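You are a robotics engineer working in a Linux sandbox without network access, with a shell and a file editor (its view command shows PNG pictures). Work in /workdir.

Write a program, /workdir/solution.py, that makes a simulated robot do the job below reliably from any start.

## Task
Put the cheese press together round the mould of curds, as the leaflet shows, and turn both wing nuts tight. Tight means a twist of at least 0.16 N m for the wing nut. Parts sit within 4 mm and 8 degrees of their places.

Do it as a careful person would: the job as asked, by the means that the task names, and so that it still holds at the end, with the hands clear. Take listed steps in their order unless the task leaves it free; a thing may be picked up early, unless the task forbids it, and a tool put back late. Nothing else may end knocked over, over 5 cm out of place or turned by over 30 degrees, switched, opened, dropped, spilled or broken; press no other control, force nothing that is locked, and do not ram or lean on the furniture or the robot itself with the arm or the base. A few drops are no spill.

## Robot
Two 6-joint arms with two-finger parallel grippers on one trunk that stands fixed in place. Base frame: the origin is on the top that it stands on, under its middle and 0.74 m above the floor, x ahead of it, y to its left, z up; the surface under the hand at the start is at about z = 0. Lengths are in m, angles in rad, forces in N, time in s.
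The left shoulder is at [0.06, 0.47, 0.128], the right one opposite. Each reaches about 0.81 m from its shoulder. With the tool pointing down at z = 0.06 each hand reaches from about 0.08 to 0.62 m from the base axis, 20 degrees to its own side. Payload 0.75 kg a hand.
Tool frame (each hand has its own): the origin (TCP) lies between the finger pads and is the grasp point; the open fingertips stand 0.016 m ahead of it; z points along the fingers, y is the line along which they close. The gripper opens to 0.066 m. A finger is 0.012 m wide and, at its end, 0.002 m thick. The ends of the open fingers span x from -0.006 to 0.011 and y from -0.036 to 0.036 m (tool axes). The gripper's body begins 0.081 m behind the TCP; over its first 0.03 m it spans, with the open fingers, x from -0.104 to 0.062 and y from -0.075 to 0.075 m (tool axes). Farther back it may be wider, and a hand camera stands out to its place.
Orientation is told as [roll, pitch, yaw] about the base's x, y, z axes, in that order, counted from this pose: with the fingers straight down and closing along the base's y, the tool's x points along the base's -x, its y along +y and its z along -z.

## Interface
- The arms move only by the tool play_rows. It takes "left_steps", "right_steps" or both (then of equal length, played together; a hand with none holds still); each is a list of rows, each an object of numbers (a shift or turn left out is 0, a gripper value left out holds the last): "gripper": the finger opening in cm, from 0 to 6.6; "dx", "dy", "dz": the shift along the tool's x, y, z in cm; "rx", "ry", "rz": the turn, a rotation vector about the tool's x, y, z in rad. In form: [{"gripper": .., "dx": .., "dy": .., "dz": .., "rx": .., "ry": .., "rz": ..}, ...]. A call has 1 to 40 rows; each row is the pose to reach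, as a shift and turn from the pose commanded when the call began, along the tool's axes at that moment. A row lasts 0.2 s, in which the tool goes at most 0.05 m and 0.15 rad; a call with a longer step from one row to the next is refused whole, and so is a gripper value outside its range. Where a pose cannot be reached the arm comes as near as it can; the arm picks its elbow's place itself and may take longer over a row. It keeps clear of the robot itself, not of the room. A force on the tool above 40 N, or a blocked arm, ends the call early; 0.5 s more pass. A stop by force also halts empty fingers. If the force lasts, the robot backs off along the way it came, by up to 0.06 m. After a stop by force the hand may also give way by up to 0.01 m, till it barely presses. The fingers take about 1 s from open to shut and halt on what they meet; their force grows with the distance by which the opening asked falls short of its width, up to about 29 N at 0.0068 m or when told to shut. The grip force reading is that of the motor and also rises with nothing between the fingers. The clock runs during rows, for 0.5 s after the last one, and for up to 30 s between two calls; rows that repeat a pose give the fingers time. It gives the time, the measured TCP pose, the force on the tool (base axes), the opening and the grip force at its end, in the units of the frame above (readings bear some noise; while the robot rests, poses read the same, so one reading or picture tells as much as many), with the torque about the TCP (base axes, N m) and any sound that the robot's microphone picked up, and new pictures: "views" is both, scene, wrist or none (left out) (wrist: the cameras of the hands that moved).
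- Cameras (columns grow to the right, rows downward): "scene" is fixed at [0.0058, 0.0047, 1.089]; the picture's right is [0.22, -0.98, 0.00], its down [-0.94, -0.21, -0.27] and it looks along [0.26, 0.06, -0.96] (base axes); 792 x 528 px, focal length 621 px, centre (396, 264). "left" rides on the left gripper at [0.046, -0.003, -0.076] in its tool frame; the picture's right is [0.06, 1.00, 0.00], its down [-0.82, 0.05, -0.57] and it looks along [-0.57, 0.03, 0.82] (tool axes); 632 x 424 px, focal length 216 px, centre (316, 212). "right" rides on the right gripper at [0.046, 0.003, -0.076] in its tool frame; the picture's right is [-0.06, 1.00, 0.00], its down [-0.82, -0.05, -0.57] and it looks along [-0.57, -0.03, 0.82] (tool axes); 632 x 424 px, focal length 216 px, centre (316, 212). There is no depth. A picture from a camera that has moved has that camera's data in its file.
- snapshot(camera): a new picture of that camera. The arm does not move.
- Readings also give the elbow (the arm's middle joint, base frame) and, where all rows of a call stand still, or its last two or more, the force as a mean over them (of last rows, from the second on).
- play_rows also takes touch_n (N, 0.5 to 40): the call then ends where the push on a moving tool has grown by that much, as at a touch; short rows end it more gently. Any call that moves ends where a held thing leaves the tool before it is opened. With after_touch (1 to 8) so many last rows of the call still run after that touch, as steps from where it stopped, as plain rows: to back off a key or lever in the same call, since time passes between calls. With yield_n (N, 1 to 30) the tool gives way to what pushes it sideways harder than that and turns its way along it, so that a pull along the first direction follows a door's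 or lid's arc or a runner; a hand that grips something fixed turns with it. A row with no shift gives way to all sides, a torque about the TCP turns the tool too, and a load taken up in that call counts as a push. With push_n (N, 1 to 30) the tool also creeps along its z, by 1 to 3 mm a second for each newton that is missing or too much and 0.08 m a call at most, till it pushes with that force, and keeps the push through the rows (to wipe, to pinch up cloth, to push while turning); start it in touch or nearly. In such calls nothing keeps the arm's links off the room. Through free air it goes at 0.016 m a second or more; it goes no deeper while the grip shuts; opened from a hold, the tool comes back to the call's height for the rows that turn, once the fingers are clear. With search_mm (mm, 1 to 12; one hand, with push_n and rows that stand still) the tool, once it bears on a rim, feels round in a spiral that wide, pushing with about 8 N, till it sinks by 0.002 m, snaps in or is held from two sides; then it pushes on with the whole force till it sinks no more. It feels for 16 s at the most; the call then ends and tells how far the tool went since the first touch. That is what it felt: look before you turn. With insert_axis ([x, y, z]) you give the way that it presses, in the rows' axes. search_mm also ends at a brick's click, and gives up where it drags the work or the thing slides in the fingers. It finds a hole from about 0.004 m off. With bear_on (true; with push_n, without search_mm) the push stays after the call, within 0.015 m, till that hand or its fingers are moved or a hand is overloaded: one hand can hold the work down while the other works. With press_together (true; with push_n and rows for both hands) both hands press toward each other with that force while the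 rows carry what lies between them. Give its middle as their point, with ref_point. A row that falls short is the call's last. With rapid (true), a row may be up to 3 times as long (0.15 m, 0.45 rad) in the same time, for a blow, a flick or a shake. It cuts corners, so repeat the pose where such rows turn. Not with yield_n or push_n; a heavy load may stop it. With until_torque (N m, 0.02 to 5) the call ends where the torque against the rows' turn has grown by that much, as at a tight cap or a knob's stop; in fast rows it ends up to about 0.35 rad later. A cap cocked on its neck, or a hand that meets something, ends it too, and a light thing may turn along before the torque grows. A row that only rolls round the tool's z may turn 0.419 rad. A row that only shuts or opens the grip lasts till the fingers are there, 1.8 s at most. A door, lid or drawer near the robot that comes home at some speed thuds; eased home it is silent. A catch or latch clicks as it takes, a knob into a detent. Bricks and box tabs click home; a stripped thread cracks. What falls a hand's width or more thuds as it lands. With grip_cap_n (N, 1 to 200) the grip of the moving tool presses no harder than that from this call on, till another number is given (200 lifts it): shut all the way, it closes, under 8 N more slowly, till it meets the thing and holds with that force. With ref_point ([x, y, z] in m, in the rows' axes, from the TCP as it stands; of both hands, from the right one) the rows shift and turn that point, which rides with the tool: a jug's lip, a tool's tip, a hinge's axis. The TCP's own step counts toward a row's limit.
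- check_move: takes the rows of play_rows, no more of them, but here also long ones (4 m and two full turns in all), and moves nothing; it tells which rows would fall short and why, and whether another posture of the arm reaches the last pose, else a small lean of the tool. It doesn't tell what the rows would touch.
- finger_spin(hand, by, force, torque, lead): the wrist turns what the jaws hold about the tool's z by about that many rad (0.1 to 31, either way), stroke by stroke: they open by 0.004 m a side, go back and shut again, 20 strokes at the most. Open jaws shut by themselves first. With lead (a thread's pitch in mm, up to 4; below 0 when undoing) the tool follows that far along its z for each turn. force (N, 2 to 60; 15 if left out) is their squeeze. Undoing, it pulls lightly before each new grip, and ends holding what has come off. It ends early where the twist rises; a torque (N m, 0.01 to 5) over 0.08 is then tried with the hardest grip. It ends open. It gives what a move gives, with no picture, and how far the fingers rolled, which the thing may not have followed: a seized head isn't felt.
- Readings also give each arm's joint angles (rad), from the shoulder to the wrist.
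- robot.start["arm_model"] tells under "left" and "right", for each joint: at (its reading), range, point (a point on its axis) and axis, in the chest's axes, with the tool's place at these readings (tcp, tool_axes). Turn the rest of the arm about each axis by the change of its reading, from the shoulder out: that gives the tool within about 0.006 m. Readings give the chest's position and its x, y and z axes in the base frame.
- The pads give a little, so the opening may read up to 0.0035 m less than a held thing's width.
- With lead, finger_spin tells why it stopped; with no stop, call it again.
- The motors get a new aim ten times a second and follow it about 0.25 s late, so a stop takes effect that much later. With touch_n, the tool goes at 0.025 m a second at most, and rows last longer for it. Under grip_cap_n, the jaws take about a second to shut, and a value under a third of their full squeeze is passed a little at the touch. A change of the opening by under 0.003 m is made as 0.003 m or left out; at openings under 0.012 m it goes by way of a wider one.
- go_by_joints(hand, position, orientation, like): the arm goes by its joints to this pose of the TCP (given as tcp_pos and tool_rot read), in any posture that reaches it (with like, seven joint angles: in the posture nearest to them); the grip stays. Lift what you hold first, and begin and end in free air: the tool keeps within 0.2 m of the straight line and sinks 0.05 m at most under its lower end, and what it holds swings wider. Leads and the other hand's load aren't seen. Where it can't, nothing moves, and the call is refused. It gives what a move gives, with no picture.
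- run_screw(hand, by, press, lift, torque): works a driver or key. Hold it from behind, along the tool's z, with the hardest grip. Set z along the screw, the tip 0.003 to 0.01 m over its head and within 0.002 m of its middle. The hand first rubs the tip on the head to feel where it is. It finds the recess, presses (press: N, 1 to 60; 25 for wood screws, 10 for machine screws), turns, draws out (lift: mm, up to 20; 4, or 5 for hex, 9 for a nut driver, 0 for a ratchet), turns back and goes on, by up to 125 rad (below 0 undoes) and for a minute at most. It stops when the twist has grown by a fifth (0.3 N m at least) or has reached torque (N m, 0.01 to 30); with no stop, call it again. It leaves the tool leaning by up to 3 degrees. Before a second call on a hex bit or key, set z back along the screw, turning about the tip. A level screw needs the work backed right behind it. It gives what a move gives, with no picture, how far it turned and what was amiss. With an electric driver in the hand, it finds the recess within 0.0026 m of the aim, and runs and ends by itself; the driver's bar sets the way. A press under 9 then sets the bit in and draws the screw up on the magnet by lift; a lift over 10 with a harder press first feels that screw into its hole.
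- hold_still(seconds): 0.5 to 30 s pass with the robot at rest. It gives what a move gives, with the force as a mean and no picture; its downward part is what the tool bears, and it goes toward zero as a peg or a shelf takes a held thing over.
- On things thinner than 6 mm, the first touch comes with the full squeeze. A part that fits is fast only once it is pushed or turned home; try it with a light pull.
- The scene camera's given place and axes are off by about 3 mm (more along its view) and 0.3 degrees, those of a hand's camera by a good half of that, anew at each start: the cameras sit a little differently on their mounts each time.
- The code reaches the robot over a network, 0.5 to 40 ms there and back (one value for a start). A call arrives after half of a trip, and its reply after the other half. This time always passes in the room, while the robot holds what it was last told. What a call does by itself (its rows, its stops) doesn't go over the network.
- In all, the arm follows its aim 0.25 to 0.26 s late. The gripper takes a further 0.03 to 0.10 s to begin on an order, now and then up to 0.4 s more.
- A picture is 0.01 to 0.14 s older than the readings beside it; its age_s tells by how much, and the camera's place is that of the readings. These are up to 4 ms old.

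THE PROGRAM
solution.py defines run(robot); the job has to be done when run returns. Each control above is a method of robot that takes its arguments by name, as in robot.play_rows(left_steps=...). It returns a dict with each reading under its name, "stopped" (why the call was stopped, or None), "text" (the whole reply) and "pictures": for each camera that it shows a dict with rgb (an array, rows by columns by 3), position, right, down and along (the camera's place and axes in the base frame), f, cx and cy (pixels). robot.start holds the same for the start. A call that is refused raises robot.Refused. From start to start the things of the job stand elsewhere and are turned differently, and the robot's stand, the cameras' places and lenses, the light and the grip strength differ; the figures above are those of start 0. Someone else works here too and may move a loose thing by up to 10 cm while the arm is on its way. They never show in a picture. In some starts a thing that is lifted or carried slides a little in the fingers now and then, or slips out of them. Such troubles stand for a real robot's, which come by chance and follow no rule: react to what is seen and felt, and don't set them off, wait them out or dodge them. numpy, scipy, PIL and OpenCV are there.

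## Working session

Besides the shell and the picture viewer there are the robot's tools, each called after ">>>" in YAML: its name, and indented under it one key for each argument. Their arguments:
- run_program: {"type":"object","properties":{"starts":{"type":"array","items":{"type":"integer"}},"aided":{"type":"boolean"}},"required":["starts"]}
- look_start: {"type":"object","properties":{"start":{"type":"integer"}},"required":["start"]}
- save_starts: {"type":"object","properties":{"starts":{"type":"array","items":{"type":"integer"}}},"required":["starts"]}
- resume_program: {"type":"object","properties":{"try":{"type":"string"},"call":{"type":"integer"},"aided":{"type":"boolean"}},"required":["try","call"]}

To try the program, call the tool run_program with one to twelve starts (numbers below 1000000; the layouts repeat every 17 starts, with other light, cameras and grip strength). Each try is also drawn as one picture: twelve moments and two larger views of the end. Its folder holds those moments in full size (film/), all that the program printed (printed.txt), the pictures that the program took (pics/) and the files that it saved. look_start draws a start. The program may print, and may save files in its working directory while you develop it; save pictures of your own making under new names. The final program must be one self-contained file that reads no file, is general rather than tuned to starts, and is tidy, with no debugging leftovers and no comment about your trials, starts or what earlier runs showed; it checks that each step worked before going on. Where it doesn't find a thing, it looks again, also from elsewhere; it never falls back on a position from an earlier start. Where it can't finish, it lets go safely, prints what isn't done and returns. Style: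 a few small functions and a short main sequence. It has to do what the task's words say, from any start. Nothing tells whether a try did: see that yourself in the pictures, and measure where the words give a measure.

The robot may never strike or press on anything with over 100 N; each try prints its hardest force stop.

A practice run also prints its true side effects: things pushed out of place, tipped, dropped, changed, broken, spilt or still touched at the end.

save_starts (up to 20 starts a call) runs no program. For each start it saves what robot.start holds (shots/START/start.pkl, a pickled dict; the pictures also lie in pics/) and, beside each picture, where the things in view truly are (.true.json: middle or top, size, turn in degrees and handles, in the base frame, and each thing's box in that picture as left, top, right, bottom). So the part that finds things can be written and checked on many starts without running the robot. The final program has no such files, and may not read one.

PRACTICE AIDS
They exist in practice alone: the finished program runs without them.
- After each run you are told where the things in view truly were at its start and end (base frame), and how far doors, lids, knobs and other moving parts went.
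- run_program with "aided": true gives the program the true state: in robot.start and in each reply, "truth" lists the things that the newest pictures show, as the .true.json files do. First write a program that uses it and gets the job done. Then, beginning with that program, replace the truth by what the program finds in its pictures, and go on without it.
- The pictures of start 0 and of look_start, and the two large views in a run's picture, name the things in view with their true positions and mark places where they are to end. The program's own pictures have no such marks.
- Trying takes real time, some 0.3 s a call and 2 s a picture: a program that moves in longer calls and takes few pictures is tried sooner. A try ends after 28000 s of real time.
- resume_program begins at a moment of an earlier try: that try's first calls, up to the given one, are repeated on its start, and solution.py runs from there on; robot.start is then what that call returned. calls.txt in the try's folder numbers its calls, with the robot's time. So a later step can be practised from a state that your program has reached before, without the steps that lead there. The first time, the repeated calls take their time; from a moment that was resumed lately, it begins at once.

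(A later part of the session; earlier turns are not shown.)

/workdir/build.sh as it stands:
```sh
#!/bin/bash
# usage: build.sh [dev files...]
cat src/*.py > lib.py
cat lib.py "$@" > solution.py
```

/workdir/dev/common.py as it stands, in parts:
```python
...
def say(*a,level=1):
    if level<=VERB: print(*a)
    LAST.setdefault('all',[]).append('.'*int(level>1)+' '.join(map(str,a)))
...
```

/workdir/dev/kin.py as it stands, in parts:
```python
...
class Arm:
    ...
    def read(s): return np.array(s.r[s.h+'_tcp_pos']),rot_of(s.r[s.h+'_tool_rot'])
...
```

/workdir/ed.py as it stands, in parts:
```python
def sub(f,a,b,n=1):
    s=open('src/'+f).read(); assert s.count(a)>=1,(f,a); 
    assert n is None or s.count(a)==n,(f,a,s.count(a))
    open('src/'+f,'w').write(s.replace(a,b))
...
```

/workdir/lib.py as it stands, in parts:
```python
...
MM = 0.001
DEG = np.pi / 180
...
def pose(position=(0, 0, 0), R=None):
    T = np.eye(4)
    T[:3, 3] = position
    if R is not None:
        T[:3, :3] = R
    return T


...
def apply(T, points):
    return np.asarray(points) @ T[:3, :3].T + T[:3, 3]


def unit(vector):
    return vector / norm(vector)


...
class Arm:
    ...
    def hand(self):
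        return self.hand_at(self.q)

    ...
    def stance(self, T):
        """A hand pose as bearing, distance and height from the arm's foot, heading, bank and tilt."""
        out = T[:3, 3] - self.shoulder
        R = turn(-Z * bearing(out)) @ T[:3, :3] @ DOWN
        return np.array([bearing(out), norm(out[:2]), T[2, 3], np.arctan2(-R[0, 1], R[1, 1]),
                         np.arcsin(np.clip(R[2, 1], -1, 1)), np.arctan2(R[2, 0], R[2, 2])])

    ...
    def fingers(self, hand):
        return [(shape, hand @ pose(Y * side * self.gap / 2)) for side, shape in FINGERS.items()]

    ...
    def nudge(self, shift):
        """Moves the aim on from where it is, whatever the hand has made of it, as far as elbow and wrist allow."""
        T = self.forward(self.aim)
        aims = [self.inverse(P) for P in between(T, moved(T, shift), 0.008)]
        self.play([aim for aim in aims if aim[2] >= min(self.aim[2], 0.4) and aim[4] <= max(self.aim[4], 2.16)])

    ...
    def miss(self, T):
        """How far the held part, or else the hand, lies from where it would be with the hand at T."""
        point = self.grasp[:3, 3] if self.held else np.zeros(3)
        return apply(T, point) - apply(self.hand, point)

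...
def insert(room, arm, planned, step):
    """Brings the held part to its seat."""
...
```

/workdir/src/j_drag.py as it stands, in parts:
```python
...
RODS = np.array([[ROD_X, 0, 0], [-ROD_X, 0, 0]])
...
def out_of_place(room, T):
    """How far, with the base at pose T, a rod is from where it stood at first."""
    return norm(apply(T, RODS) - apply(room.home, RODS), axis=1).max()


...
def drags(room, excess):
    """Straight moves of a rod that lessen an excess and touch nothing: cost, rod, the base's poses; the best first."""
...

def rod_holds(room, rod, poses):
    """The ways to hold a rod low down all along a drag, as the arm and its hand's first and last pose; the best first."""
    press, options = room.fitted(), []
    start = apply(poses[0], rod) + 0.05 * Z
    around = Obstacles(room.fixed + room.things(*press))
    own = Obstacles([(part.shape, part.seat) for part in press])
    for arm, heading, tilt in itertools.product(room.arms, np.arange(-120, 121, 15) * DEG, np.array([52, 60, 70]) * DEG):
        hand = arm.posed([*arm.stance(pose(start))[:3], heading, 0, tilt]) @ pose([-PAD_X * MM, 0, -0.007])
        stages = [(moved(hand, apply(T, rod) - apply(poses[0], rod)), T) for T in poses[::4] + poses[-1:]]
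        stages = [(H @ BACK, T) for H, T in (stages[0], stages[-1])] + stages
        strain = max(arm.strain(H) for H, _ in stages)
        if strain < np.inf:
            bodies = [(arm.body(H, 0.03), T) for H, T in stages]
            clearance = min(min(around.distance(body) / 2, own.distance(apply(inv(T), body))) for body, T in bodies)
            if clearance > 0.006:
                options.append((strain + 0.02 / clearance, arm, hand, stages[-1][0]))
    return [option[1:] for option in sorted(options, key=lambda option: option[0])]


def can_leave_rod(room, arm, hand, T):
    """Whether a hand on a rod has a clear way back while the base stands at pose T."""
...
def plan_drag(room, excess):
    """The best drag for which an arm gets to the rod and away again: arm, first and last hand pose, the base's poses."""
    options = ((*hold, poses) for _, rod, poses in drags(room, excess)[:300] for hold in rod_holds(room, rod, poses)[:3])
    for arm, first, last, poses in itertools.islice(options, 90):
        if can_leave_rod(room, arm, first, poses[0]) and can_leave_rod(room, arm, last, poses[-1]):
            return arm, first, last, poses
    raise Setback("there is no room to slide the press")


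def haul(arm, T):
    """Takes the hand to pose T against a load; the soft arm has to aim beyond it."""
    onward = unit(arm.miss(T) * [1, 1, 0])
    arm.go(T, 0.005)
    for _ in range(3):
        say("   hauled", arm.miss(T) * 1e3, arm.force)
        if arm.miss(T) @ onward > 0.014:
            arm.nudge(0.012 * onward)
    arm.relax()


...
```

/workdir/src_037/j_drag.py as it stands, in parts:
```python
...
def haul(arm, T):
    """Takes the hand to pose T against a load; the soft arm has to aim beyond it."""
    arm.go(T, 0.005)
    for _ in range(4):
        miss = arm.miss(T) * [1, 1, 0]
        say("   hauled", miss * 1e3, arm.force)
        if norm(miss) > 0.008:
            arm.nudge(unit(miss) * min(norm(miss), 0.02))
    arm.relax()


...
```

```bash
cd /workdir && ls runs/052_start57 | head -20; sed -n 800,850p runs/052_start57/all.txt; sed -n 1230,1256p runs/052_start57/all.txt; head -5 runs/052_start57/calls.txt; cat t31.py; cat dev/common.py | head -80
```

```text
all.txt
calls.txt
film
film.png
log.pkl
pics
printed.txt
solution.py
state_1041.pkl
state_1117.pkl
state_1160.pkl
state_1230.pkl
state_1267.pkl
state_1328.pkl
state_1369.pkl
state_152.pkl
state_1705.pkl
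state_1960.pkl
state_2020.pkl
state_2028.pkl
.   press in view right 2 [-0.42  1.55  1.21  0.01 -0.48 -0.11] 0.86/0.83/603 1
.   lookout 30 now 0.8 [0.67 0.7  0.7  0.71]
.   press in view left 2 [ 0.16  1.59  0.05  0.68 -0.14  0.07] 0.85/0.84/557 1
.[117] 2 views bas 0.82/0.75/434 tra 0.74/0.68/194 dis 0.73/0.64/88 mou 0.90/0.89/253 fol 0.00/0.00/0 blo 0.76/0.59/26 bar 0.90/0.89/464 gau 0.90/0.88/107 spr 0.88/0.86/51 spr 0.68/0.61/41 col 0.88/0.84/49 col 0.91/0.90/187 moved [-0.19  0.7   0.19 -0.39 -0.7  -0.91]
   believed [ 87.8   0.7 182.2  -0.7   0.4  59.9] true [ 87.    1.6 182.  190.   32. ]
== collar call 1041 cpu 202
== fit_parts call 1041 cpu 202
.   press in scene [-0.94  2.66 -1.03  0.46  0.04  0.25] 0.87/0.84
## drag right 0.131 > 0.070 22 [-75.41   0.    52.  ]
.   settle 2 [ 0.7  -0.57 -0.18]
.gap 0.0075 0.0075
   hauled [  1.03 -10.15  -3.45] [ 4.5 12.1 -0.8]
   hauled [  1.03 -10.15  -3.45] [ 4.5 12.1 -0.8]
   hauled [  1.03 -10.15  -3.45] [ 4.5 12.1 -0.8]
.   press in scene [-9.84 10.45  0.17  0.14 -0.29  8.06] 0.84/0.82
## drag left 0.073 > -0.003 9 [-45.27   0.    60.  ]
.   settle 0 [0.38 0.56 1.34]
.gap 0.0072 0.0075
   hauled [-65.14 -39.28   1.05] [22.6 -2.6 -5.5]
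   hauled [-34.8  -18.84   0.99] [17.9 -6.4 -4.4]
   hauled [-33.39 -17.92   1.12] [21.8 -7.8 -5. ]
.   press in scene [-2.53  0.59 -1.74  0.04  0.05  0.27] 0.83/0.82
## drag left 0.035 > -0.001 5 [-45.33   0.    70.  ]
.   settle 0 [0.91 0.36 2.04]
.gap 0.0072 0.0075
   hauled [-29.36 -16.23   1.9 ] [ 19.  -12.6  -6.2]
   hauled [-27.39 -17.12   1.82] [20.4 -8.7 -7.5]
   hauled [-24.97 -17.67   1.53] [20.5 -7.6 -6.9]
.   press in scene [ 2.17 10.16 -1.64  0.15  0.22  1.85] 0.85/0.85
## drag left 0.025 > -0.002 4 [-45.34   0.    70.  ]
.   settle 0 [ 1.19 -0.44  1.41]
.gap 0.0075 0.0075
   hauled [-25.1  -13.28   1.11] [ 16.4 -11.2  -7. ]
   hauled [-23.39 -13.92   1.2 ] [ 18.3 -11.   -6.3]
   hauled [-21.9  -14.25   1.13] [19.1 -6.7 -7.4]
.   press in scene [ 2.28  6.8  -1.19  0.04  0.32  1.02] 0.84/0.84
## drag left 0.022 > -0.002 4 [-45.34   0.    70.  ]
.   settle 3 [ 0.55 -1.35 -0.19]
.gap 0.0075 0.0075
   hauled [-24.56 -11.57  -0.63] [ 16.7 -11.8  -5.3]
   hauled [-20.88 -13.17  -0.77] [17.5 -9.8 -6.3]
   hauled [-17.87 -14.1   -0.67] [17.9 -6.7 -6.1]
SETBACK call 1117 log 118: the press does not slide as it should
== setback call 1117 cpu 221
.   press in scene [ 5.08 10.71 -2.1   0.15  0.34  0.95] 0.82/0.81
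.   press in scene [-0.12  0.07 -1.31  0.13  0.31  0.  ] 0.83/0.82
.[118] pick nut: moved [  0.26   0.15   2.34 -14.63  -3.08   1.16] sup 0.98/0.97 n 62
.[119] near nut [249.  14.] lean 90 score 0.62 off 2
.[120] pick nut: moved [-0.03  0.02  0.29 -0.1  -0.47 -0.14] sup 0.96/0.94 n 57
.[121] near nut [  6. 120.] lean 90 score 0.72 off 1
## nut left cost 10.3 pick [-74.  -0.  50.] put [141.  27. -40.] RELAY
.[175] nut nut: moved [-1.56 -1.2   3.4  -0.08  0.86  0.45] sup 0.84/0.74 n 123
.      true [ 88.   0. 191. 213.  -7.] base [ -53.5 -141.4   71.8] t(1,0) d(0,1) m(1,0) f(0,1) b(0,1) b(0,-1)
.   settle 3 [-0.4   0.32  0.23]
.gap 0.0153 0.0154
   z 190.7 gap 15.6 [0.2  0.23 0.27 0.66 0.19 0.24 0.19 1.04] [-6. -8.  0.]
== round call 2020 cpu 367
== tighten call 2020 cpu 367
.   press in scene [-11.58   4.97  -1.41   0.5    0.2   -8.9 ] 0.81/0.76
## drag right 0.218 > 0.070 16 [60.87  0.   70.  ]
.   settle 1 [ 1.17 -0.47  0.82]
.gap 0.0072 0.0075
SETBACK call 2028 log 176: the right arm was stopped in row 20 (right hand): the held thing left the tool; the commanded pose is now the measured one
== setback call 2028 cpu 368
SETBACK call 2033 log 176: there is no clear way for the right arm
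== setback call 2033 cpu 376
.   press in scene [-7.23  9.29 -0.42 -0.03  0.22 -6.11] 0.42/0.26
.   press in scene [16.47 42.32 -0.61  0.52 -0.09 -5.98] 0.79/0.76
## drag right 0.170 > 0.066 12 [45.63  0.   70.  ]
.   settle 2 [0.6  0.79 1.69]
.gap 0.0075 0.0075
SETBACK call 2047 log 176: the right arm was stopped in row 21 (right hand): the held thing left the tool; the commanded pose is now the measured one
== setback call 2047 cpu 383
.   press in scene [-3.01  7.9   0.1  -0.26  0.16 -1.37] 0.34/0.29
.   press in scene [ 10.8   37.09   0.42   0.59  -0.21 -10.05] 0.78/0.76
## drag right 0.123 > 0.057 8 [-30.34   0.    60.  ]
.   settle 2 [ 0.38 -0.81  1.05]
.gap 0.0075 0.0075
1 1.2 s play_rows
2 2.9 s go_by_joints
3 2.9 s snapshot
4 5.3 s play_rows
5 7.1 s go_by_joints
from t2 import *
def state(run,call):
    room=restore(None,pickle.load(open(f'runs/{run}/state_{call}.pkl','rb'))); room.scene=Bare(); return room
if __name__=='__main__':
  for half in(35,25):
    CAMERA_POST[1]=box(None,(-150,half),(-half,half),(0,900))
    room=state('043_start49',979); p,=room.loose('nut'); print(p.T[:3,3],lean(p.T)/DEG)
    H=pick_holds(room,p,p.T)
    for (a,g),(c,h) in sorted(H.items(),key=lambda x:x[1][0]): print('  ',a.side,'%.1f'%c,np.degrees(a.stance(h)[3:]).round(),bool(room.route(a,a.hand,moved(h,Z*HOVER),g.opening)))
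import pickle, time
np.set_printoptions(precision=2,suppress=True,linewidth=200)
NAMES={'cheese press base':'base','drip tray':'tray','draining dish':'dish','curd mould':'mould','wooden follower':'follower','pusher block':'block','pressure bar':'bar','pressure gauge':'gauge','press spring':'spring','brass collar':'collar','wing nut':'nut'}
def truths(r): return [(NAMES[t['name']],t) for t in r.get('truth',[]) if t['name'] in NAMES]
def truth_pose(t): return upright([*t['centre'][:2],t['foot_top_z'][0]],t['yaw']*DEG)
def mm(d): return np.r_[d[:3]*1e3,d[3:]/DEG]
LOG=[]; VERB=0; LAST={"limit":5}
def say(*a,level=1):
    if level<=VERB: print(*a)
    LAST.setdefault('all',[]).append('.'*int(level>1)+' '.join(map(str,a)))
def keep(view): return dict(image=cv2.imencode('.jpg',view.image.astype(np.uint8),[cv2.IMWRITE_JPEG_QUALITY,95,cv2.IMWRITE_JPEG_SAMPLING_FACTOR,cv2.IMWRITE_JPEG_SAMPLING_FACTOR_444])[1],camera=view.T,f=view.f,centre=view.centre,table=view.table,front=[([(q.corners,q.colour,q.flat) for q in sh],T) for sh,T in view.front])
def note(tag,arm,view,part,fit,level=2):
    say('[%d] %s %s: moved'%(len(LOG),tag,part.kind),mm(change(part.T,fit.T)),'sup %.2f/%.2f n %d'%(fit.support,fit.weakest,fit.count),level=level if fit.weakest>.5 else 1)
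    LOG.append(dict(tag=tag,views=[keep(view)],fits=[(part.kind,part.T.copy(),fit.T)],others=[(p.kind,p.T.copy()) for p in LAST['room'].parts if p is not part]))
def note_all(room,views,parts,fits):
    say('[%d] %d views'%(len(LOG),len(views)),' '.join('%s %.2f/%.2f/%d'%(p.kind[:3],f.support,f.weakest,f.count) for p,f in zip(parts,fits)),'moved',mm(change(parts[-1].T,fits[-1].T)),level=2 if fits[-1].weakest>.5 else 1)
    LOG.append(dict(tag='measure',truth=sum((truths(r) for r in room.robot.shots[::-1][:2]),[]),views=[keep(v) for v in views],fits=[(p.kind,p.T.copy(),f.T) for p,f in zip(parts,fits)],others=[(p.kind,p.T.copy()) for p in room.parts if p not in parts]))
def dump():
    pickle.dump(LOG,open('log.pkl','wb')); open('all.txt','w').write('\n'.join(LAST.get('all',[])))
class Counter:
    def __init__(s,robot): s.r=robot; s.n=0; s.start=robot.start; s.Refused=robot.Refused; s.last=None; s.shots=[]
    def __getattr__(s,k):
        if k.startswith('__'): raise AttributeError(k)
        f=getattr(s.r,k)
        def call(**kw):
            s.n+=1; s.last=f(**kw)
            if k=='snapshot': s.shots=s.shots[-1:]+[s.last]
            return s.last
        return call
def checkpoint(room,tag):
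    rb=room.robot; room.robot=None
    for a in room.arms: a.robot=None
    pickle.dump(dict(lens={a.side:dict(a.lens,rgb=np.zeros((424,632,1),np.uint8)) for a in room.arms},arms=[{k:v for k,v in vars(a).items() if k not in('held','other','lens')} for a in room.arms],scene_error=room.scene_error,home=room.home,held=[room.parts.index(a.held) if a.held else None for a in room.arms],parts=[(p.kind,p.T,p.seat) for p in room.parts],fixed=[([k for k in('CAMERA_POST','ARM_FOOT','HOLDER','LEAFLET') if globals()[k] is sh][0],T) for sh,T in room.fixed]),open('state_%d.pkl'%rb.n,'wb'))
    room.robot=rb
    for a in room.arms: a.robot=rb
    say('== %s call %d cpu %.0f'%(tag,rb.n,time.process_time()))
def restore(robot,data):
    LENS=data.get('lens') or {k:dict(f=216.,cx=316,cy=212,rgb=np.zeros((424,632,1),np.uint8)) for k in('left','right')}
    room=Room.__new__(Room); room.robot=robot; room.random=np.random.default_rng(0)
    room.parts=[Part(k,T) for k,T,s in data['parts']]
    for p,(k,T,s) in zip(room.parts,data['parts']): p.seat=s
    room.base=room.parts[0]; room.fixed=[(globals()[sh],T) for sh,T in data['fixed']]; room.failed=[]; room.begun=None; room.handled=None; room.scene=None; room.home=data.get('home',room.base.T); room.scene_error=data['scene_error']; room.arms=[]
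    for d,h in zip(data['arms'],data['held']):
        a=Arm.__new__(Arm); a.edges=np.zeros((2,6)); a.twists=[]; vars(a).update(d); a.robot=robot; a.held=None if h is None else room.parts[h]; room.arms.append(a); a.lens=LENS[a.side]
    room.arms[1].other,room.arms[0].other=room.arms
    LAST['room']=room; return room
def aided_room(robot):
    room=LAST['room']=Room(robot)
    for a in room.arms:
        a.reset(a.posed(PARKED)); a.find_mount([robot.start['pictures'][a.side],a.picture()])
    sc=robot.snapshot(camera='scene')
    for n,t in truths(sc):
        T=truth_pose(t)
        if n=='nut': T=T@pose([0,0,.008],turn(X*np.pi/2))@pose([0,0,-.011])
        room.parts.append(Part(n,T))
        if n=='gauge': room.fixed.append((HOLDER,T))
    room.base=room.parts[0]; room.base.seat=np.eye(4); add_leaflet(room,sc)
    return room
def true_rel(room,part):
    tr=sum((truths(r) for r in room.robot.shots[::-1][:2]),[])
    B=[t for n,t in tr if n=='base']; C=[t for n,t in tr if n==part.kind]
    if not B or not C: return None
    t=min(C,key=lambda t:norm(np.array(t['centre'])-part.T[:3,3])); B=truth_pose(B[0]); B[2,3]=0
    if abs(wrap(bearing(B[:,0])-bearing(room.base.T[:,0])))>1.5: B=B@upright([0,0,0],np.pi)
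    return np.r_[apply(inv(B),t['centre'])[:2]*1e3,np.array(t['foot_top_z'])*1e3,wrap(t['yaw']*DEG-bearing(B[:,0]),np.pi)/DEG]
def report(room,arm,part=None,fresh=False):
    part=part or arm.held; room.things()
    if fresh: arm.other.picture()
    if not room.robot.shots or 'truth' not in room.robot.shots[-1]: return
    R=inv(room.base.T)@part.T; say('   believed',np.r_[R[:3,3]*1e3,R[:2,2]/DEG,wrap(bearing(R[:,0]),np.pi)/DEG].round(1),'true',np.round(true_rel(room,part),1) if true_rel(room,part) is not None else None)
def add_leaflet(room,r):
    for t in r['truth']:
        if t['name']=='leaflet': room.fixed.append((LEAFLET,upright([*t['centre'][:2],0],t['yaw']*DEG+np.pi/2)@pose([-.096,0,0])))
def truth_near(room,kind,T):
    C=[t for r in room.robot.shots[::-1][:1] for n,t in truths(r) if n==kind]
    if not C: return 'unseen'
    c=apply(T,[0,0,.011*(kind=='nut')]); t=min(C,key=lambda t:norm(np.array(t['centre'][:2])-c[:2])); return '%.0f'%(norm(np.array(t['centre'][:2])-c[:2])*1e3)
def note_seen(room,view,part,score):
    near=view.f<400; d=truth_near(room,part.kind,part.T)
    say('[%d] %s %s'%(len(LOG),'near' if near else 'scene',part.kind),(part.T[:2,3]*1e3).round(),'lean %.0f score %.2f off %s'%(lean(part.T)/DEG,score,d),level=1 if score<.4+.1*near or d=='unseen' or int(d)>15 else 2)
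```

```bash
cd /workdir && cat t44.py; cat dev/e12.py; cat mk.sh; sed -n 80,140p dev/common.py; sed -n 1041,1120p runs/052_start57/calls.txt | tr '\n' ';'
```

```text
from t31 import *
import glob,re
def job(a):
    run,call,ex,lim=a; room=state(run,call); out=[]; t0=time.time(); ex=globals()[ex]; rnd=np.random.default_rng(call)
    for arm in room.arms: arm.q=arm.solve(arm.posed(PARKED)); arm.gap=OPEN
    try:
        for _ in range(5):
            if ex(room,room.base.T)<lim: break
            arm,hand,last,poses=plan_drag(room,ex); r=room.route(arm,arm.hand,hand@BACK,OPEN,400)
            k=max(len(poses)-2,1); end=moved(hand,(last-hand)[:3,3]*k/(len(poses)-1)); room.move_base(poses[k]); r2=room.route(arm,end@BACK,arm.hand,OPEN,400)
            out.append('%s %.3f>%.3f %dcm h%.0f%s%s'%(arm.side[0],ex(room,poses[0]),ex(room,poses[k]),len(poses)-1,arm.stance(hand)[3]/DEG,'' if r else ' NOIN','' if r2 else ' NOOUT'))
            if len(poses)>12 and ex is out_of_place:
                rod=min(apply(room.base.T,RODS),key=lambda p:norm((p-end[:3,3])[:2])); room.move_base(pose(rod,turn(Z*rnd.choice([-1,1])*8*DEG))@pose(-rod)@room.base.T)
        else: out.append('FAIL loops')
    except Setback as e: out.append('FAIL %s'%e)
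    return '%s %d: %s | %.0fs'%(run,call,'; '.join(out),time.time()-t0)
if __name__=='__main__':
    J=[('051_start51',2733,'out_of_place',.037)]
    for f in sorted(glob.glob('runs/0[345][1378]_*/all.txt')):
        if int(f[5:8])<38: continue
        s=open(f).read(); run=f[5:-8]
        if m:=re.search(r'== tighten call (\d+)',s): J.append((run,int(m[1]),'out_of_place',.037))
        if m:=re.findall(r'== collar call (\d+)',s): J.append((run,int(m[-1]),'out_of_reach',.02))
    for r in Pool(2).imap(job,J):
        if ':  |' not in r: print(r,flush=True)
def run(robot):
    robot=Counter(robot); LAST['limit']=12
    try:
        if 'STATE' in globals():
            robot.n=CALL0; room=restore(robot,STATE); left=JOBS[3:]
            if any(p.kind=='nut' for p in room.fitted()): left=JOBS[-4:]
        else: room=LAST['room']=Room(robot); left=JOBS.copy()
        while left and persist(room,*left[0][1:]):
            if left.pop(0)[0]==LAST.get('until'): left=[]
        persist(room,clear_off)
        print('NOT DONE' if left else 'done',*[j[0] for j in left[:1]])
    except SystemError as e: print('GAVE UP',e)
    finally: dump()
#!/bin/bash
# usage: mk.sh run_dir call devfile...   (embeds the saved state for resume_program)
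python - "$1" "$2" > dev/_state.py <<'P'
import sys,base64,zlib
print("import base64,zlib\nSTATE=pickle.loads(zlib.decompress(base64.b64decode(%r)))\nCALL0=%s"%(base64.b64encode(zlib.compress(open('runs/%s/state_%s.pkl'%tuple(sys.argv[1:]),'rb').read())),sys.argv[2]))
P
shift 2; ./build.sh dev/common.py dev/_state.py "$@"
    say('[%d] %s %s'%(len(LOG),'near' if near else 'scene',part.kind),(part.T[:2,3]*1e3).round(),'lean %.0f score %.2f off %s'%(lean(part.T)/DEG,score,d),level=1 if score<.4+.1*near or d=='unseen' or int(d)>15 else 2)
    if near: LOG.append(dict(tag='seen',views=[keep(view)],fits=[(part.kind,part.T.copy(),part.T.copy())],others=[(p.kind,p.T.copy()) for p in room.parts if p is not part]))
def note_plan(part,c,direct):
    say('##',part.kind,c.arm.side,'cost %.1f'%c.cost,'pick',np.degrees(c.arm.stance(c.start)[3:]).round(),'put',np.degrees(c.arm.stance(c.end)[3:]).round(),'' if direct else 'RELAY')
def note_setback(room):
    import sys; LAST.setdefault('all',[]).append('SETBACK call %d log %d: %s'%(room.robot.n,len(LOG),sys.exc_info()[1]))
    checkpoint(room,'setback'); LAST['setbacks']=LAST.get('setbacks',0)+1
    if LAST['setbacks']>LAST.get('limit',3): raise SystemError('too many setbacks')
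def true_stack(room):
    tr=dict(sum((truths(r) for r in room.robot.shots[-1:]),[]))
    return ' '.join('%s(%.0f,%.0f)'%(k[0],*(np.array(tr[k]['centre'])-tr['base']['centre'])[:2]*1e3) for k in STACK+('bar',) if k in tr and 'base' in tr)
1041 2032.0 s snapshot;1042 2041.8 s play_rows;1043 2049.4 s play_rows;1044 2049.4 s snapshot;1045 2072.0 s play_rows;1046 2079.9 s play_rows;1047 2081.2 s play_rows;1048 2082.0 s play_rows;1049 2082.7 s play_rows;1050 2083.8 s play_rows;1051 2084.7 s play_rows;1052 2093.2 s play_rows;1053 2094.3 s play_rows;1054 2095.0 s play_rows;1055 2096.2 s play_rows;1056 2097.1 s play_rows;1057 2098.4 s play_rows;1058 2107.4 s play_rows;1059 2114.1 s play_rows;1060 2114.1 s snapshot;1061 2121.0 s play_rows;1062 2122.4 s play_rows;1063 2123.5 s play_rows;1064 2124.4 s play_rows;1065 2128.3 s play_rows;1066 2129.2 s play_rows;1067 2130.2 s play_rows;1068 2131.1 s play_rows;1069 2132.0 s play_rows;1070 2132.9 s play_rows;1071 2133.8 s play_rows;1072 2135.1 s play_rows;1073 2141.3 s play_rows;1074 2141.3 s snapshot;1075 2148.4 s play_rows;1076 2149.8 s play_rows;1077 2150.9 s play_rows;1078 2151.8 s play_rows;1079 2153.9 s play_rows;1080 2154.8 s play_rows;1081 2155.7 s play_rows;1082 2156.6 s play_rows;1083 2157.7 s play_rows;1084 2158.8 s play_rows;1085 2159.7 s play_rows;1086 2161.0 s play_rows;1087 2167.1 s play_rows;1088 2167.1 s snapshot;1089 2174.3 s play_rows;1090 2175.6 s play_rows;1091 2176.7 s play_rows;1092 2177.6 s play_rows;1093 2179.5 s play_rows;1094 2180.4 s play_rows;1095 2181.3 s play_rows;1096 2182.3 s play_rows;1097 2183.2 s play_rows;1098 2184.1 s play_rows;1099 2185.0 s play_rows;1100 2186.3 s play_rows;1101 2192.4 s play_rows;1102 2192.5 s snapshot;1103 2199.6 s play_rows;1104 2200.9 s play_rows;1105 2201.7 s play_rows;1106 2202.4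 s play_rows;1107 2203.1 s play_rows;1108 2204.2 s play_rows;1109 2205.1 s play_rows;1110 2207.0 s play_rows;1111 2207.9 s play_rows;1112 2208.8 s play_rows;1113 2209.8 s play_rows;1114 2210.7 s play_rows;1115 2211.8 s play_rows;1116 2212.7 s play_rows;1117 2214.0 s play_rows;1118 2215.5 s hold_still;1119 2216.8 s play_rows;1120 2217.7 s play_rows;
```

View /workdir/runs/052_start57/film.png

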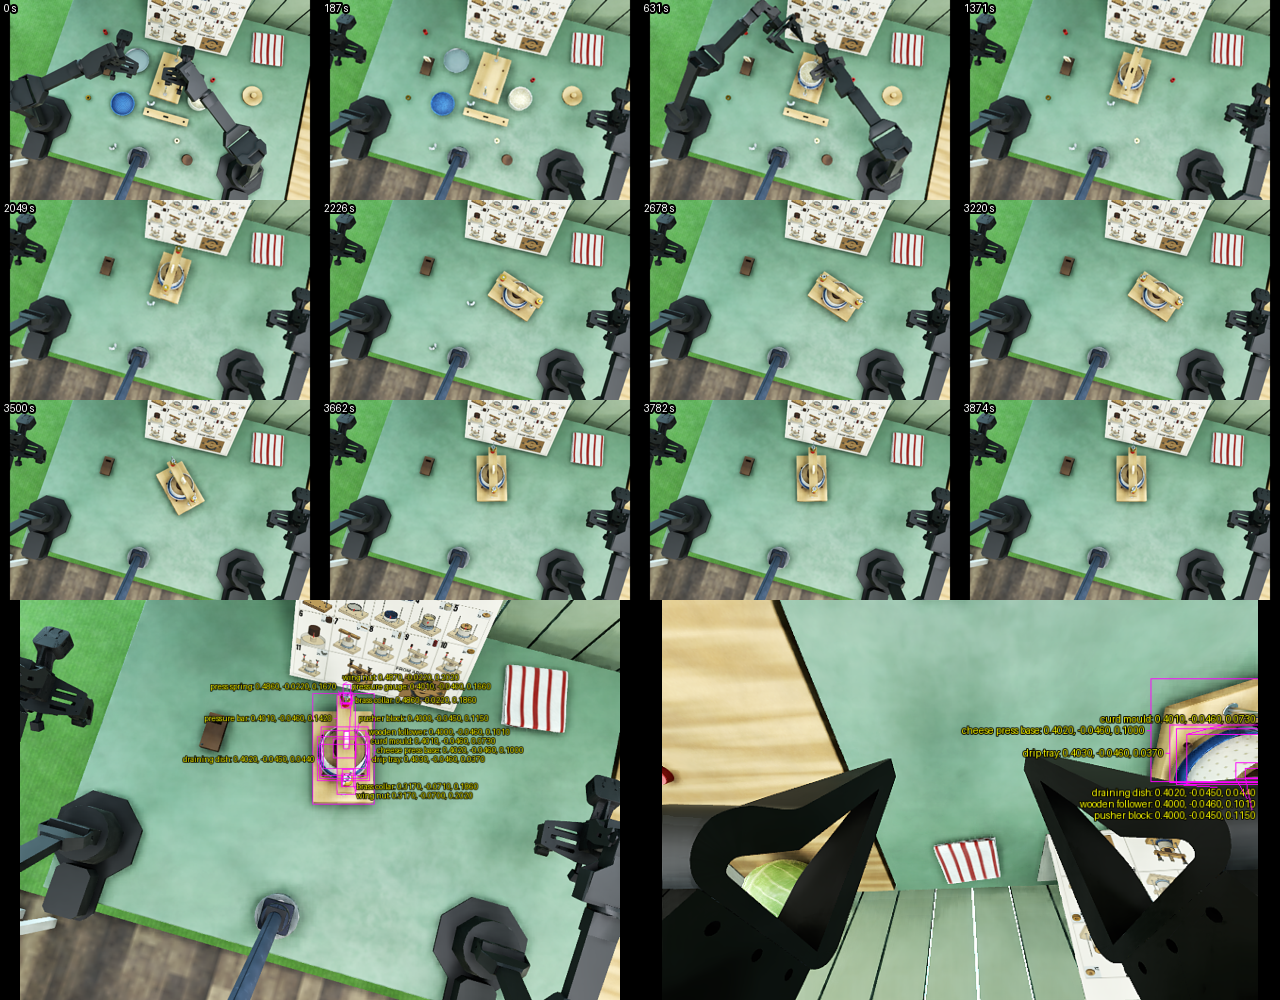

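```bash
cd /workdir && for f in runs/0[345]*/all.txt; do n=$(grep -c "## drag" $f); if [ $n -gt 0 ]; then s=$(echo $f | sed 's/.*start//; s/\/.*//'); echo "$f layout $((s%17)) drags $n slips $(grep -A4 '## drag' $f | grep -c 'left the tool')"; fi; done
```

```text
runs/034_start1/all.txt layout 1 drags 4 slips 0
runs/037_start0/all.txt layout 0 drags 1 slips 0
runs/037_start11/all.txt layout 11 drags 1 slips 0
runs/037_start12/all.txt layout 12 drags 1 slips 0
runs/037_start2/all.txt layout 2 drags 1 slips 0
runs/037_start4/all.txt layout 4 drags 1 slips 0
runs/037_start6/all.txt layout 6 drags 1 slips 0
runs/037_start9/all.txt layout 9 drags 1 slips 0
runs/038_start1/all.txt layout 1 drags 2 slips 0
runs/038_start10/all.txt layout 10 drags 2 slips 0
runs/038_start17/all.txt layout 0 drags 2 slips 0
runs/038_start23/all.txt layout 6 drags 3 slips 0
runs/038_start3/all.txt layout 3 drags 2 slips 0
runs/038_start7/all.txt layout 7 drags 2 slips 0
runs/038_start8/all.txt layout 8 drags 2 slips 0
runs/042_start1/all.txt layout 1 drags 2 slips 0
runs/043_start35/all.txt layout 1 drags 2 slips 0
runs/043_start36/all.txt layout 2 drags 2 slips 0
runs/043_start38/all.txt layout 4 drags 2 slips 0
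runs/043_start42/all.txt layout 8 drags 1 slips 0
runs/043_start43/all.txt layout 9 drags 2 slips 0
runs/043_start44/all.txt layout 10 drags 3 slips 0
runs/043_start45/all.txt layout 11 drags 2 slips 0
runs/043_start46/all.txt layout 12 drags 3 slips 0
runs/045_start25/all.txt layout 8 drags 1 slips 0
runs/045_start42/all.txt layout 8 drags 3 slips 0
runs/051_start51/all.txt layout 0 drags 10 slips 0
runs/051_start53/all.txt layout 2 drags 2 slips 0
runs/051_start54/all.txt layout 3 drags 2 slips 0
runs/051_start57/all.txt layout 6 drags 3 slips 0
runs/052_start51/all.txt layout 0 drags 3 slips 0
runs/052_start57/all.txt layout 6 drags 16 slips 2
```

```bash
cd /workdir && cp -r src src_052 && python - <<'E'
import re
s=open('t44.py').read()
s=s.replace("out.append('%s %.3f>%.3f %dcm h%.0f%s%s'%(arm.side[0],ex(room,poses[0]),ex(room,poses[k]),len(poses)-1,arm.stance(hand)[3]/DEG,",
"d=unit((last-hand)[:3,3]); out.append('%s %.3f>%.3f %dcm h%.0f lever %.2f side %.2f%s%s'%(arm.side[0],ex(room,poses[0]),ex(room,poses[k]),len(poses)-1,arm.stance(hand)[3]/DEG,abs(np.cross(hand[:3,3]-arm.shoulder,d)[2]),abs(hand[:3,1]@d),")
open('t44.py','w').write(s)
E
./build.sh dev/common.py dev/e12.py; time python t44.py; for f in runs/0{43,45,51,52}*/all.txt; do grep -H -E "## drag|hauled" $f | uniq | sed 's/runs\///; s/\/all.txt//' | grep -v 052_start57; done | head -120
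```

```text
051_start51 2733: l 0.038>0.023 4cm h45 lever 0.46 side 0.74 | 9s
038_start1 1721: l 0.176>0.018 17cm h-30 lever 0.63 side 0.74 | 1s
038_start1 871: l 0.167>0.007 17cm h-45 lever 0.64 side 0.69 | 1s
038_start10 1899: l 0.135>0.027 13cm h-60 lever 0.18 side 0.61 | 3s
038_start10 993: l 0.121>0.006 16cm h45 lever 0.13 side 0.50 | 8s
038_start17 1978: l 0.144>0.034 12cm h-61 lever 0.05 side 0.80 | 2s
038_start17 1053: l 0.124>0.007 16cm h45 lever 0.11 side 0.52 | 5s
038_start23 1859: r 0.232>0.043 20cm h-61 lever 0.18 side 0.99; l 0.043>0.021 5cm h45 lever 0.27 side 0.95 | 13s
038_start23 937: r 0.131>0.060 20cm h-76 lever 0.27 side 0.95; r 0.060>0.010 6cm h61 lever 0.04 side 0.92 | 19s
038_start3 1818: l 0.085>0.015 8cm h-61 lever 0.19 side 0.59 | 1s
038_start3 935: l 0.075>0.008 8cm h-61 lever 0.16 side 0.69 | 1s
038_start7 1789: l 0.050>0.010 5cm h-45 lever 0.08 side 0.82 | 1s
038_start7 893: l 0.050>0.010 5cm h-45 lever 0.03 side 0.67 | 1s
038_start8 1794: r 0.062>0.013 6cm h60 lever 0.28 side 0.99 | 1s
038_start8 853: r 0.053>0.007 6cm h75 lever 0.19 side 0.99 | 1s
043_start35 1869: l 0.161>0.011 16cm h-15 lever 0.64 side 0.90 | 1s
043_start35 968: l 0.168>0.008 17cm h-30 lever 0.64 side 0.86 | 1s
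043_start36 1849: l 0.039>0.011 4cm h-45 lever 0.44 side 0.29 | 1s
043_start36 808: r 0.052>0.008 6cm h61 lever 0.28 side 0.24 | 1s
043_start38 1695: r 0.064>0.014 6cm h30 lever 0.31 side 0.95 | 1s
043_start38 811: r 0.046>0.002 7cm h45 lever 0.34 side 1.00 | 1s
043_start42 850: r 0.056>0.008 6cm h61 lever 0.11 side 0.96 | 1s
043_start43 1753: r 0.181>0.014 18cm h-61 lever 0.12 side 0.62 | 2s
043_start43 896: r 0.157>0.008 18cm h-45 lever 0.15 side 0.46 | 4s
043_start44 1637: l 0.153>0.019 15cm h46 lever 0.10 side 0.46 | 2s
043_start44 781: l 0.121>0.006 16cm h45 lever 0.13 side 0.50 | 8s
043_start45 1718: l 0.144>0.025 13cm h-45 lever 0.15 side 0.89; r 0.038>0.028 1cm h30 lever 0.47 side 0.77 | 2s
043_start45 832: l 0.141>0.010 15cm h-45 lever 0.18 side 0.89 | 1s
043_start46 1702: l 0.165>0.023 16cm h46 lever 0.00 side 0.71; r 0.046>0.026 3cm h45 lever 0.07 side 0.63 | 4s
043_start46 817: l 0.125>0.008 16cm h45 lever 0.03 side 0.67 | 4s
043_start49 864: l 0.026>0.003 7cm h-45 lever 0.46 side 0.92 | 1s
051_start51 2715: l 0.175>0.015 18cm h46 lever 0.09 side 0.48; r 0.039>0.034 3cm h-60 lever 0.01 side 0.86 | 17s
051_start51 946: l 0.124>0.008 16cm h45 lever 0.11 side 0.53 | 5s
051_start53 1795: r 0.057>0.010 6cm h61 lever 0.27 side 0.38 | 1s
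051_start53 798: l 0.052>0.006 6cm h-45 lever 0.20 side 0.38 | 1s
051_start54 1824: l 0.095>0.016 9cm h-60 lever 0.20 side 0.58 | 1s
051_start54 842: l 0.074>0.008 8cm h-61 lever 0.16 side 0.69 | 1s
051_start57 2016: r 0.228>0.039 21cm h-61 lever 0.13 side 1.00; l 0.039>0.019 5cm h45 lever 0.13 side 0.85 | 9s
051_start57 1093: r 0.134>0.063 20cm h-76 lever 0.27 side 0.95; r 0.063>0.007 7cm h-61 lever 0.14 side 0.61 | 18s
043_start35:## drag left 0.168 > -0.002 18 [-30.25   0.    70.  ]
043_start35:   hauled [-40.5  -26.68   2.69] [-3.8 23.6  7.2]
043_start35:   hauled [-9.73 -2.56  2.47] [-0.4  9.9  5.4]
043_start35:## drag left 0.161 > 0.004 17 [-30.25   0.    70.  ]
043_start35:   hauled [32.84 26.03  0.72] [-16.3  -0.8   2.4]
043_start35:   hauled [32.6  25.91  0.49] [-17.5  -0.5   3.7]
043_start35:   hauled [18.62 15.74  0.53] [-16.3   0.9   3.2]
043_start36:## drag right 0.052 > -0.000 7 [60.71  0.   70.  ]
043_start36:   hauled [-7.19 12.12  6.74] [ -6.  -14.4   4.2]
043_start36:## drag left 0.039 > 0.006 5 [-45.45   0.    70.  ]
043_start36:   hauled [-17.05 -15.78   5.3 ] [-5.4 19.8  6.4]
043_start36:   hauled [-7.3  -1.24  5.96] [-5.3 14.4  5. ]
043_start38:## drag right 0.046 > 0.001 8 [45.36  0.   60.  ]
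043_start38:   hauled [-8.93  1.85  1.17] [12.6 10.8 -8.7]
043_start38:## drag right 0.064 > 0.008 7 [30.34  0.   70.  ]
043_start38:   hauled [8.43 1.88 6.23] [-14.1 -12.1   5.6]
043_start42:## drag right 0.056 > -0.002 7 [60.52  0.   70.  ]
043_start42:   hauled [-18.39   8.25   0.93] [16.3  6.2 -1. ]
043_start43:## drag right 0.157 > -0.001 19 [-45.47   0.    70.  ]
043_start43:   hauled [-3.83 -0.39  1.01] [ 7.4 10.6 -4.1]
043_start43:## drag right 0.181 > 0.009 19 [-60.73   0.    60.  ]
043_start43:   hauled [10.75  4.28  3.91] [-14.5 -17.7   6.7]
043_start44:## drag left 0.121 > -0.002 17 [60.48  0.   60.  ]
043_start44:   hauled [-4.69  2.42  0.82] [  7.7 -13.   -2.2]
043_start44:## drag left 0.153 > 0.016 16 [60.69  0.   60.  ]
043_start44:   hauled [18.28  3.6   6.34] [-12.   17.    4.4]
043_start44:## drag left 0.043 > 0.012 5 [45.49  0.   70.  ]
043_start44:   hauled [25.18 11.97  1.96] [-12.4   8.3   4.4]
043_start44:   hauled [14.15 14.91  2.02] [-10.6   6.7   4.2]
043_start45:## drag left 0.141 > 0.001 16 [-45.37   0.    70.  ]
043_start45:   hauled [-7.24 -2.1   1.32] [12.2 -7.5 -1.7]
043_start45:## drag left 0.144 > 0.018 14 [-60.48   0.    60.  ]
043_start45:   hauled [ 5.91 -1.2   3.57] [-19.2  13.4   4. ]
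043_start46:## drag left 0.125 > -0.001 17 [45.4  0.  60. ]
043_start46:   hauled [-1.97  0.03  1.23] [  8.9 -11.5  -3.9]
043_start46:## drag left 0.165 > 0.022 17 [45.62  0.   60.  ]
043_start46:   hauled [  3.74 -10.2    6.73] [-11.6  20.    8.1]
043_start46:## drag right 0.052 > 0.014 5 [45.29  0.   60.  ]
043_start46:   hauled [13.16 -5.25 -0.47] [-22.1 -17.5   6.2]
045_start25:## drag right 0.055 > 0.028 4 [60.43  0.   60.  ]
045_start25:   hauled [ 0.28 -2.37  0.56] [10.8  8.5 -0.1]
045_start42:## drag right 0.055 > 0.031 4 [60.43  0.   60.  ]
045_start42:   hauled [ 2.77 -3.63  2.2 ] [11.1  8.6 -6.7]
045_start42:## drag left 0.031 > 0.017 7 [-45.35   0.    60.  ]
045_start42:   hauled [-1.33 -4.97  8.18] [-4.9 11.7 -0.7]
045_start42:## drag right 0.027 > 0.018 3 [-60.55   0.    60.  ]
045_start42:   hauled [-0.94 -2.45 -1.34] [ 2.1 11.   0.3]
051_start51:## drag left 0.124 > -0.000 17 [45.39  0.   60.  ]
051_start51:   hauled [-4.65  0.04  0.68] [  8.6 -12.7  -3.6]
051_start51:## drag left 0.175 > 0.014 19 [60.74  0.   60.  ]
051_start51:   hauled [ 8.5  -5.22  3.64] [-11.4  19.9   4.2]
051_start51:## drag right 0.038 > 0.021 5 [-60.4   0.   60. ]
051_start53:## drag left 0.052 > -0.003 7 [-45.43   0.    70.  ]
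051_start53:   hauled [ 5.42  7.04 -0.05] [  6.1 -14.4  -1.7]
051_start53:## drag right 0.057 > 0.008 7 [60.63  0.   70.  ]
051_start53:   hauled [  7.37 -10.73   1.66] [ 6.1 14.4 -9.8]
051_start54:## drag left 0.074 > -0.002 9 [-60.51   0.    70.  ]
051_start54:   hauled [-8.81 -2.41  0.74] [13.3 -7.9 -1.4]
051_start54:## drag left 0.095 > 0.008 10 [-60.5   0.   60. ]
051_start54:   hauled [-1.24 -5.58  0.9 ] [-15.   18.1   6.6]
051_start57:## drag right 0.134 > 0.050 22 [-75.61   0.    70.  ]
051_start57:   hauled [ 1.75 -7.6  -0.8 ] [ 4.  13.1 -1.4]
051_start57:## drag right 0.053 > -0.001 7 [60.79  0.   70.  ]
051_start57:   hauled [-8.39 -0.51  0.48] [13.7  7.  -8.9]
051_start57:## drag right 0.228 > 0.019 22 [-60.94   0.    70.  ]
051_start57:   hauled [1.72 6.18 2.66] [ -7.5 -18.6   5.7]
052_start51:## drag left 0.122 > -0.002 17 [45.39  0.   60.  ]
052_start51:   hauled [-3.31  1.61 -0.4 ] [  7.7 -12.4  -3.1]
052_start51:## drag left 0.161 > 0.030 15 [60.71  0.   60.  ]
052_start51:   hauled [12.07 -2.26  4.62] [-13.5  18.7   6. ]
052_start51:## drag right 0.048 > 0.022 4 [45.29  0.   60.  ]
052_start51:   hauled [17.75 -8.67  0.5 ] [-21.  -15.1   5.1]
052_start51:   hauled [ 10.43 -14.74   0.68] [-22.9 -15.4   6.2]
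real	1m36.835s
user	2m52.592s
sys	0m0.503s
```

```bash
cd /workdir && python - <<'E'
import sys; sys.path.insert(0,'/workdir')
from ed import *
sub('j_drag.py','''    for _ in range(3):
        say("   hauled", arm.miss(T) * 1e3, arm.force)
        if arm.miss(T) @ onward > 0.014:
            arm.nudge(0.012 * onward)
''','''    for _ in range(4):
        say("   hauled", arm.miss(T) * 1e3, arm.force)
        if (short := arm.miss(T) @ onward) > 5 * MM:
            arm.nudge(min(short, 9 * MM) * onward)
''')
sub('j_drag.py','''def rod_holds(room, rod, poses):
    """The ways to hold a rod low down all along a drag, as the arm and its hand's first and last pose; the best first."""
''','''def effort(arm, first, last):
    """How hard a drag is for an arm: its first joint is weak, and the rod may slip where it is pushed along the fingers."""
    onward = unit((last - first)[:3, 3])
    lever = abs(np.cross(first[:3, 3] - arm.shoulder, onward)[2])
    return 15 * max(lever - 0.4, 0) + 8 * max(0.5 - abs(first[:3, 1] @ onward), 0)


def rod_holds(room, rod, poses):
    """The best ways to hold a rod low down all along a drag: cost, arm, its hand's first and last pose."""
''')
sub('j_drag.py','''                options.append((strain + 0.02 / clearance, arm, hand, stages[-1][0]))
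    return [option[1:] for option in sorted(options, key=lambda option: option[0])]
''','''                options.append((strain + 0.02 / clearance + effort(arm, hand, stages[-1][0]), arm, hand, stages[-1][0]))
    return sorted(options, key=lambda option: option[0])[:3]
''')
sub('j_drag.py','''    options = ((*hold, poses) for _, rod, poses in drags(room, excess)[:300] for hold in rod_holds(room, rod, poses)[:3])
    for arm, first, last, poses in itertools.islice(options, 90):
        if can_leave_rod(room, arm, first, poses[0]) and can_leave_rod(room, arm, last, poses[-1]):
            return arm, first, last, poses
''','''    options = ((100 * cost + hold[0], *hold[1:], poses)
               for cost, rod, poses in drags(room, excess)[:300] for hold in rod_holds(room, rod, poses))
    for _ in range(3):
        for _, arm, first, last, poses in sorted(itertools.islice(options, 30), key=lambda option: option[0]):
            if can_leave_rod(room, arm, first, poses[0]) and can_leave_rod(room, arm, last, poses[-1]):
                return arm, first, last, poses
''')
s=open('t44.py').read()
s=s.replace("J=[('051_start51',2733,'out_of_place',.037)]","J=[('051_start51',2733,'out_of_place',.037),('052_start57',2020,'out_of_place',.037),('052_start57',1041,'out_of_reach',.02)]")
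open('t44.py','w').write(s)
E
./build.sh dev/common.py dev/e12.py; time python t44.py
```

```text
051_start51 2733: l 0.038>0.028 3cm h45 lever 0.44 side 0.90 | 16s
052_start57 2020: r 0.228>0.098 14cm h91 lever 0.26 side 0.65; r 0.098>0.078 3cm h-30 lever 0.33 side 0.99; r 0.078>0.069 1cm h-30 lever 0.13 side 0.75; l 0.069>0.064 3cm h-30 lever 0.45 side 0.98; FAIL there is no room to slide the press | 13s
052_start57 1041: r 0.131>0.075 21cm h-75 lever 0.33 side 0.90; r 0.075>0.008 8cm h61 lever 0.14 side 0.62 | 34s
038_start1 1721: r 0.176>0.038 15cm h-76 lever 0.15 side 0.83; l 0.042>0.027 3cm h30 lever 0.36 side 0.90 | 8s
038_start1 871: r 0.167>0.004 21cm h61 lever 0.07 side 0.93 | 4s
038_start10 1899: l 0.135>0.027 13cm h-60 lever 0.18 side 0.61 | 10s
038_start10 993: l 0.121>0.006 16cm h45 lever 0.13 side 0.50 | 12s
038_start17 1978: l 0.144>0.034 12cm h-61 lever 0.05 side 0.80 | 9s
038_start17 1053: l 0.124>0.007 16cm h45 lever 0.11 side 0.52 | 13s
038_start23 1859: r 0.232>0.043 20cm h-61 lever 0.18 side 0.99; l 0.043>0.021 5cm h45 lever 0.27 side 0.95 | 19s
038_start23 937: r 0.131>0.060 20cm h-76 lever 0.27 side 0.95; r 0.060>0.010 6cm h61 lever 0.01 side 0.85 | 28s
038_start3 1818: l 0.085>0.015 8cm h-61 lever 0.19 side 0.59 | 4s
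038_start3 935: l 0.075>0.008 8cm h-61 lever 0.16 side 0.69 | 4s
038_start7 1789: l 0.050>0.010 5cm h-45 lever 0.08 side 0.82 | 4s
038_start7 893: l 0.050>0.010 5cm h-45 lever 0.03 side 0.67 | 4s
038_start8 1794: r 0.062>0.013 6cm h60 lever 0.28 side 0.99 | 4s
038_start8 853: r 0.053>0.007 6cm h75 lever 0.19 side 0.99 | 4s
043_start35 1869: r 0.161>0.041 13cm h-76 lever 0.08 side 0.91; r 0.041>0.026 4cm h60 lever 0.03 side 0.90 | 8s
043_start35 968: r 0.168>0.004 21cm h61 lever 0.07 side 0.93 | 4s
043_start36 1849: r 0.039>0.015 4cm h45 lever 0.06 side 0.60 | 4s
043_start36 808: l 0.052>0.004 6cm h-45 lever 0.13 side 0.51 | 4s
043_start38 1695: r 0.064>0.014 6cm h30 lever 0.31 side 0.95 | 4s
043_start38 811: r 0.046>0.009 6cm h45 lever 0.34 side 1.00 | 4s
043_start42 850: r 0.056>0.009 6cm h61 lever 0.18 side 0.65 | 4s
043_start43 1753: r 0.181>0.014 18cm h-61 lever 0.12 side 0.62 | 6s
043_start43 896: r 0.157>0.009 18cm h-45 lever 0.08 side 0.58 | 8s
043_start44 1637: l 0.153>0.025 14cm h61 lever 0.15 side 0.56 | 9s
043_start44 781: l 0.121>0.006 16cm h45 lever 0.13 side 0.50 | 13s
043_start45 1718: l 0.144>0.025 13cm h-45 lever 0.15 side 0.89; r 0.038>0.029 1cm h30 lever 0.43 side 0.56 | 7s
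043_start45 832: l 0.141>0.010 15cm h-45 lever 0.18 side 0.89 | 4s
043_start46 1702: l 0.165>0.023 16cm h46 lever 0.00 side 0.71; r 0.046>0.026 3cm h45 lever 0.16 side 0.51 | 14s
043_start46 817: l 0.125>0.002 16cm h60 lever 0.16 side 0.65 | 11s
043_start49 864: l 0.026>0.003 7cm h-45 lever 0.46 side 0.92 | 4s
051_start51 2715: l 0.175>0.026 16cm h61 lever 0.09 side 0.69; r 0.043>0.033 2cm h45 lever 0.12 side 0.83 | 21s
051_start51 946: l 0.124>0.008 16cm h45 lever 0.11 side 0.53 | 16s
051_start53 1795: r 0.057>0.011 6cm h61 lever 0.22 side 0.50 | 4s
051_start53 798: l 0.052>0.004 6cm h-45 lever 0.13 side 0.51 | 3s
051_start54 1824: l 0.095>0.016 9cm h-60 lever 0.20 side 0.58 | 4s
051_start54 842: l 0.074>0.008 8cm h-61 lever 0.16 side 0.69 | 4s
051_start57 2016: r 0.228>0.039 21cm h-61 lever 0.13 side 1.00; l 0.039>0.019 5cm h45 lever 0.13 side 0.85 | 16s
051_start57 1093: r 0.134>0.063 20cm h-76 lever 0.27 side 0.95; r 0.063>0.008 7cm h61 lever 0.16 side 0.57 | 27s
real	3m38.386s
user	6m54.099s
sys	0m0.537s
```

```bash
cd /workdir && python - <<'E'
import sys; sys.path.insert(0,'/workdir')
from ed import *
sub('j_drag.py','''    """How far, with the base at pose T, a rod is from where it stood at first."""
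    return norm(apply(T, RODS) - apply(room.home, RODS), axis=1).max()
''','''    """How far, with the base at pose T, the rods are from where they stood at first (root mean square)."""
    return norm(apply(T, RODS) - apply(room.home, RODS)) / np.sqrt(len(RODS))
''')
s=open('t44.py').read()
s=s.replace("    for r in Pool(2)","    J=[j for j in J if j[2]=='out_of_place' or len(sys.argv)<2]\n    for r in Pool(2)").replace("import glob,re","import glob,re,sys")
open('t44.py','w').write(s)
E
./build.sh dev/common.py dev/e12.py; time python t44.py place
```

```text
052_start57 2020: r 0.183>0.076 19cm h-46 lever 0.28 side 0.98; l 0.061>0.046 4cm h-45 lever 0.01 side 0.73; r 0.046>0.038 3cm h-45 lever 0.18 side 0.93; l 0.038>0.033 2cm h-45 lever 0.25 side 0.37 | 19s
038_start1 1721: r 0.139>0.029 15cm h-76 lever 0.09 side 0.90 | 5s
038_start10 1899: l 0.100>0.024 13cm h-60 lever 0.18 side 0.61 | 9s
038_start17 1978: l 0.110>0.028 12cm h-61 lever 0.05 side 0.80 | 9s
038_start23 1859: r 0.188>0.031 20cm h-61 lever 0.18 side 0.99 | 10s
038_start3 1818: l 0.062>0.011 8cm h-61 lever 0.19 side 0.59 | 4s
038_start7 1789: l 0.045>0.009 5cm h-45 lever 0.08 side 0.82 | 4s
038_start8 1794: r 0.057>0.011 6cm h60 lever 0.28 side 0.99 | 4s
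043_start35 1869: r 0.131>0.035 13cm h-76 lever 0.08 side 0.91; r 0.040>0.019 4cm h60 lever 0.04 side 0.83 | 7s
043_start36 1849: r 0.038>0.012 4cm h61 lever 0.12 side 0.69 | 3s
043_start38 1695: r 0.048>0.011 6cm h30 lever 0.31 side 0.95 | 4s
043_start43 1753: r 0.176>0.013 18cm h-61 lever 0.12 side 0.62 | 6s
043_start44 1637: l 0.143>0.016 15cm h61 lever 0.15 side 0.56 | 6s
043_start45 1718: l 0.103>0.016 14cm h-45 lever 0.15 side 0.89 | 4s
043_start46 1702: l 0.151>0.020 16cm h46 lever 0.00 side 0.71 | 6s
051_start51 2715: l 0.164>0.018 17cm h76 lever 0.09 side 0.86 | 12s
051_start53 1795: r 0.057>0.010 6cm h61 lever 0.22 side 0.50 | 4s
051_start54 1824: l 0.070>0.013 9cm h-60 lever 0.20 side 0.58 | 4s
051_start57 2016: r 0.187>0.030 21cm h-61 lever 0.13 side 1.00 | 9s
real	1m14.673s
user	2m19.493s
sys	0m0.230s
```

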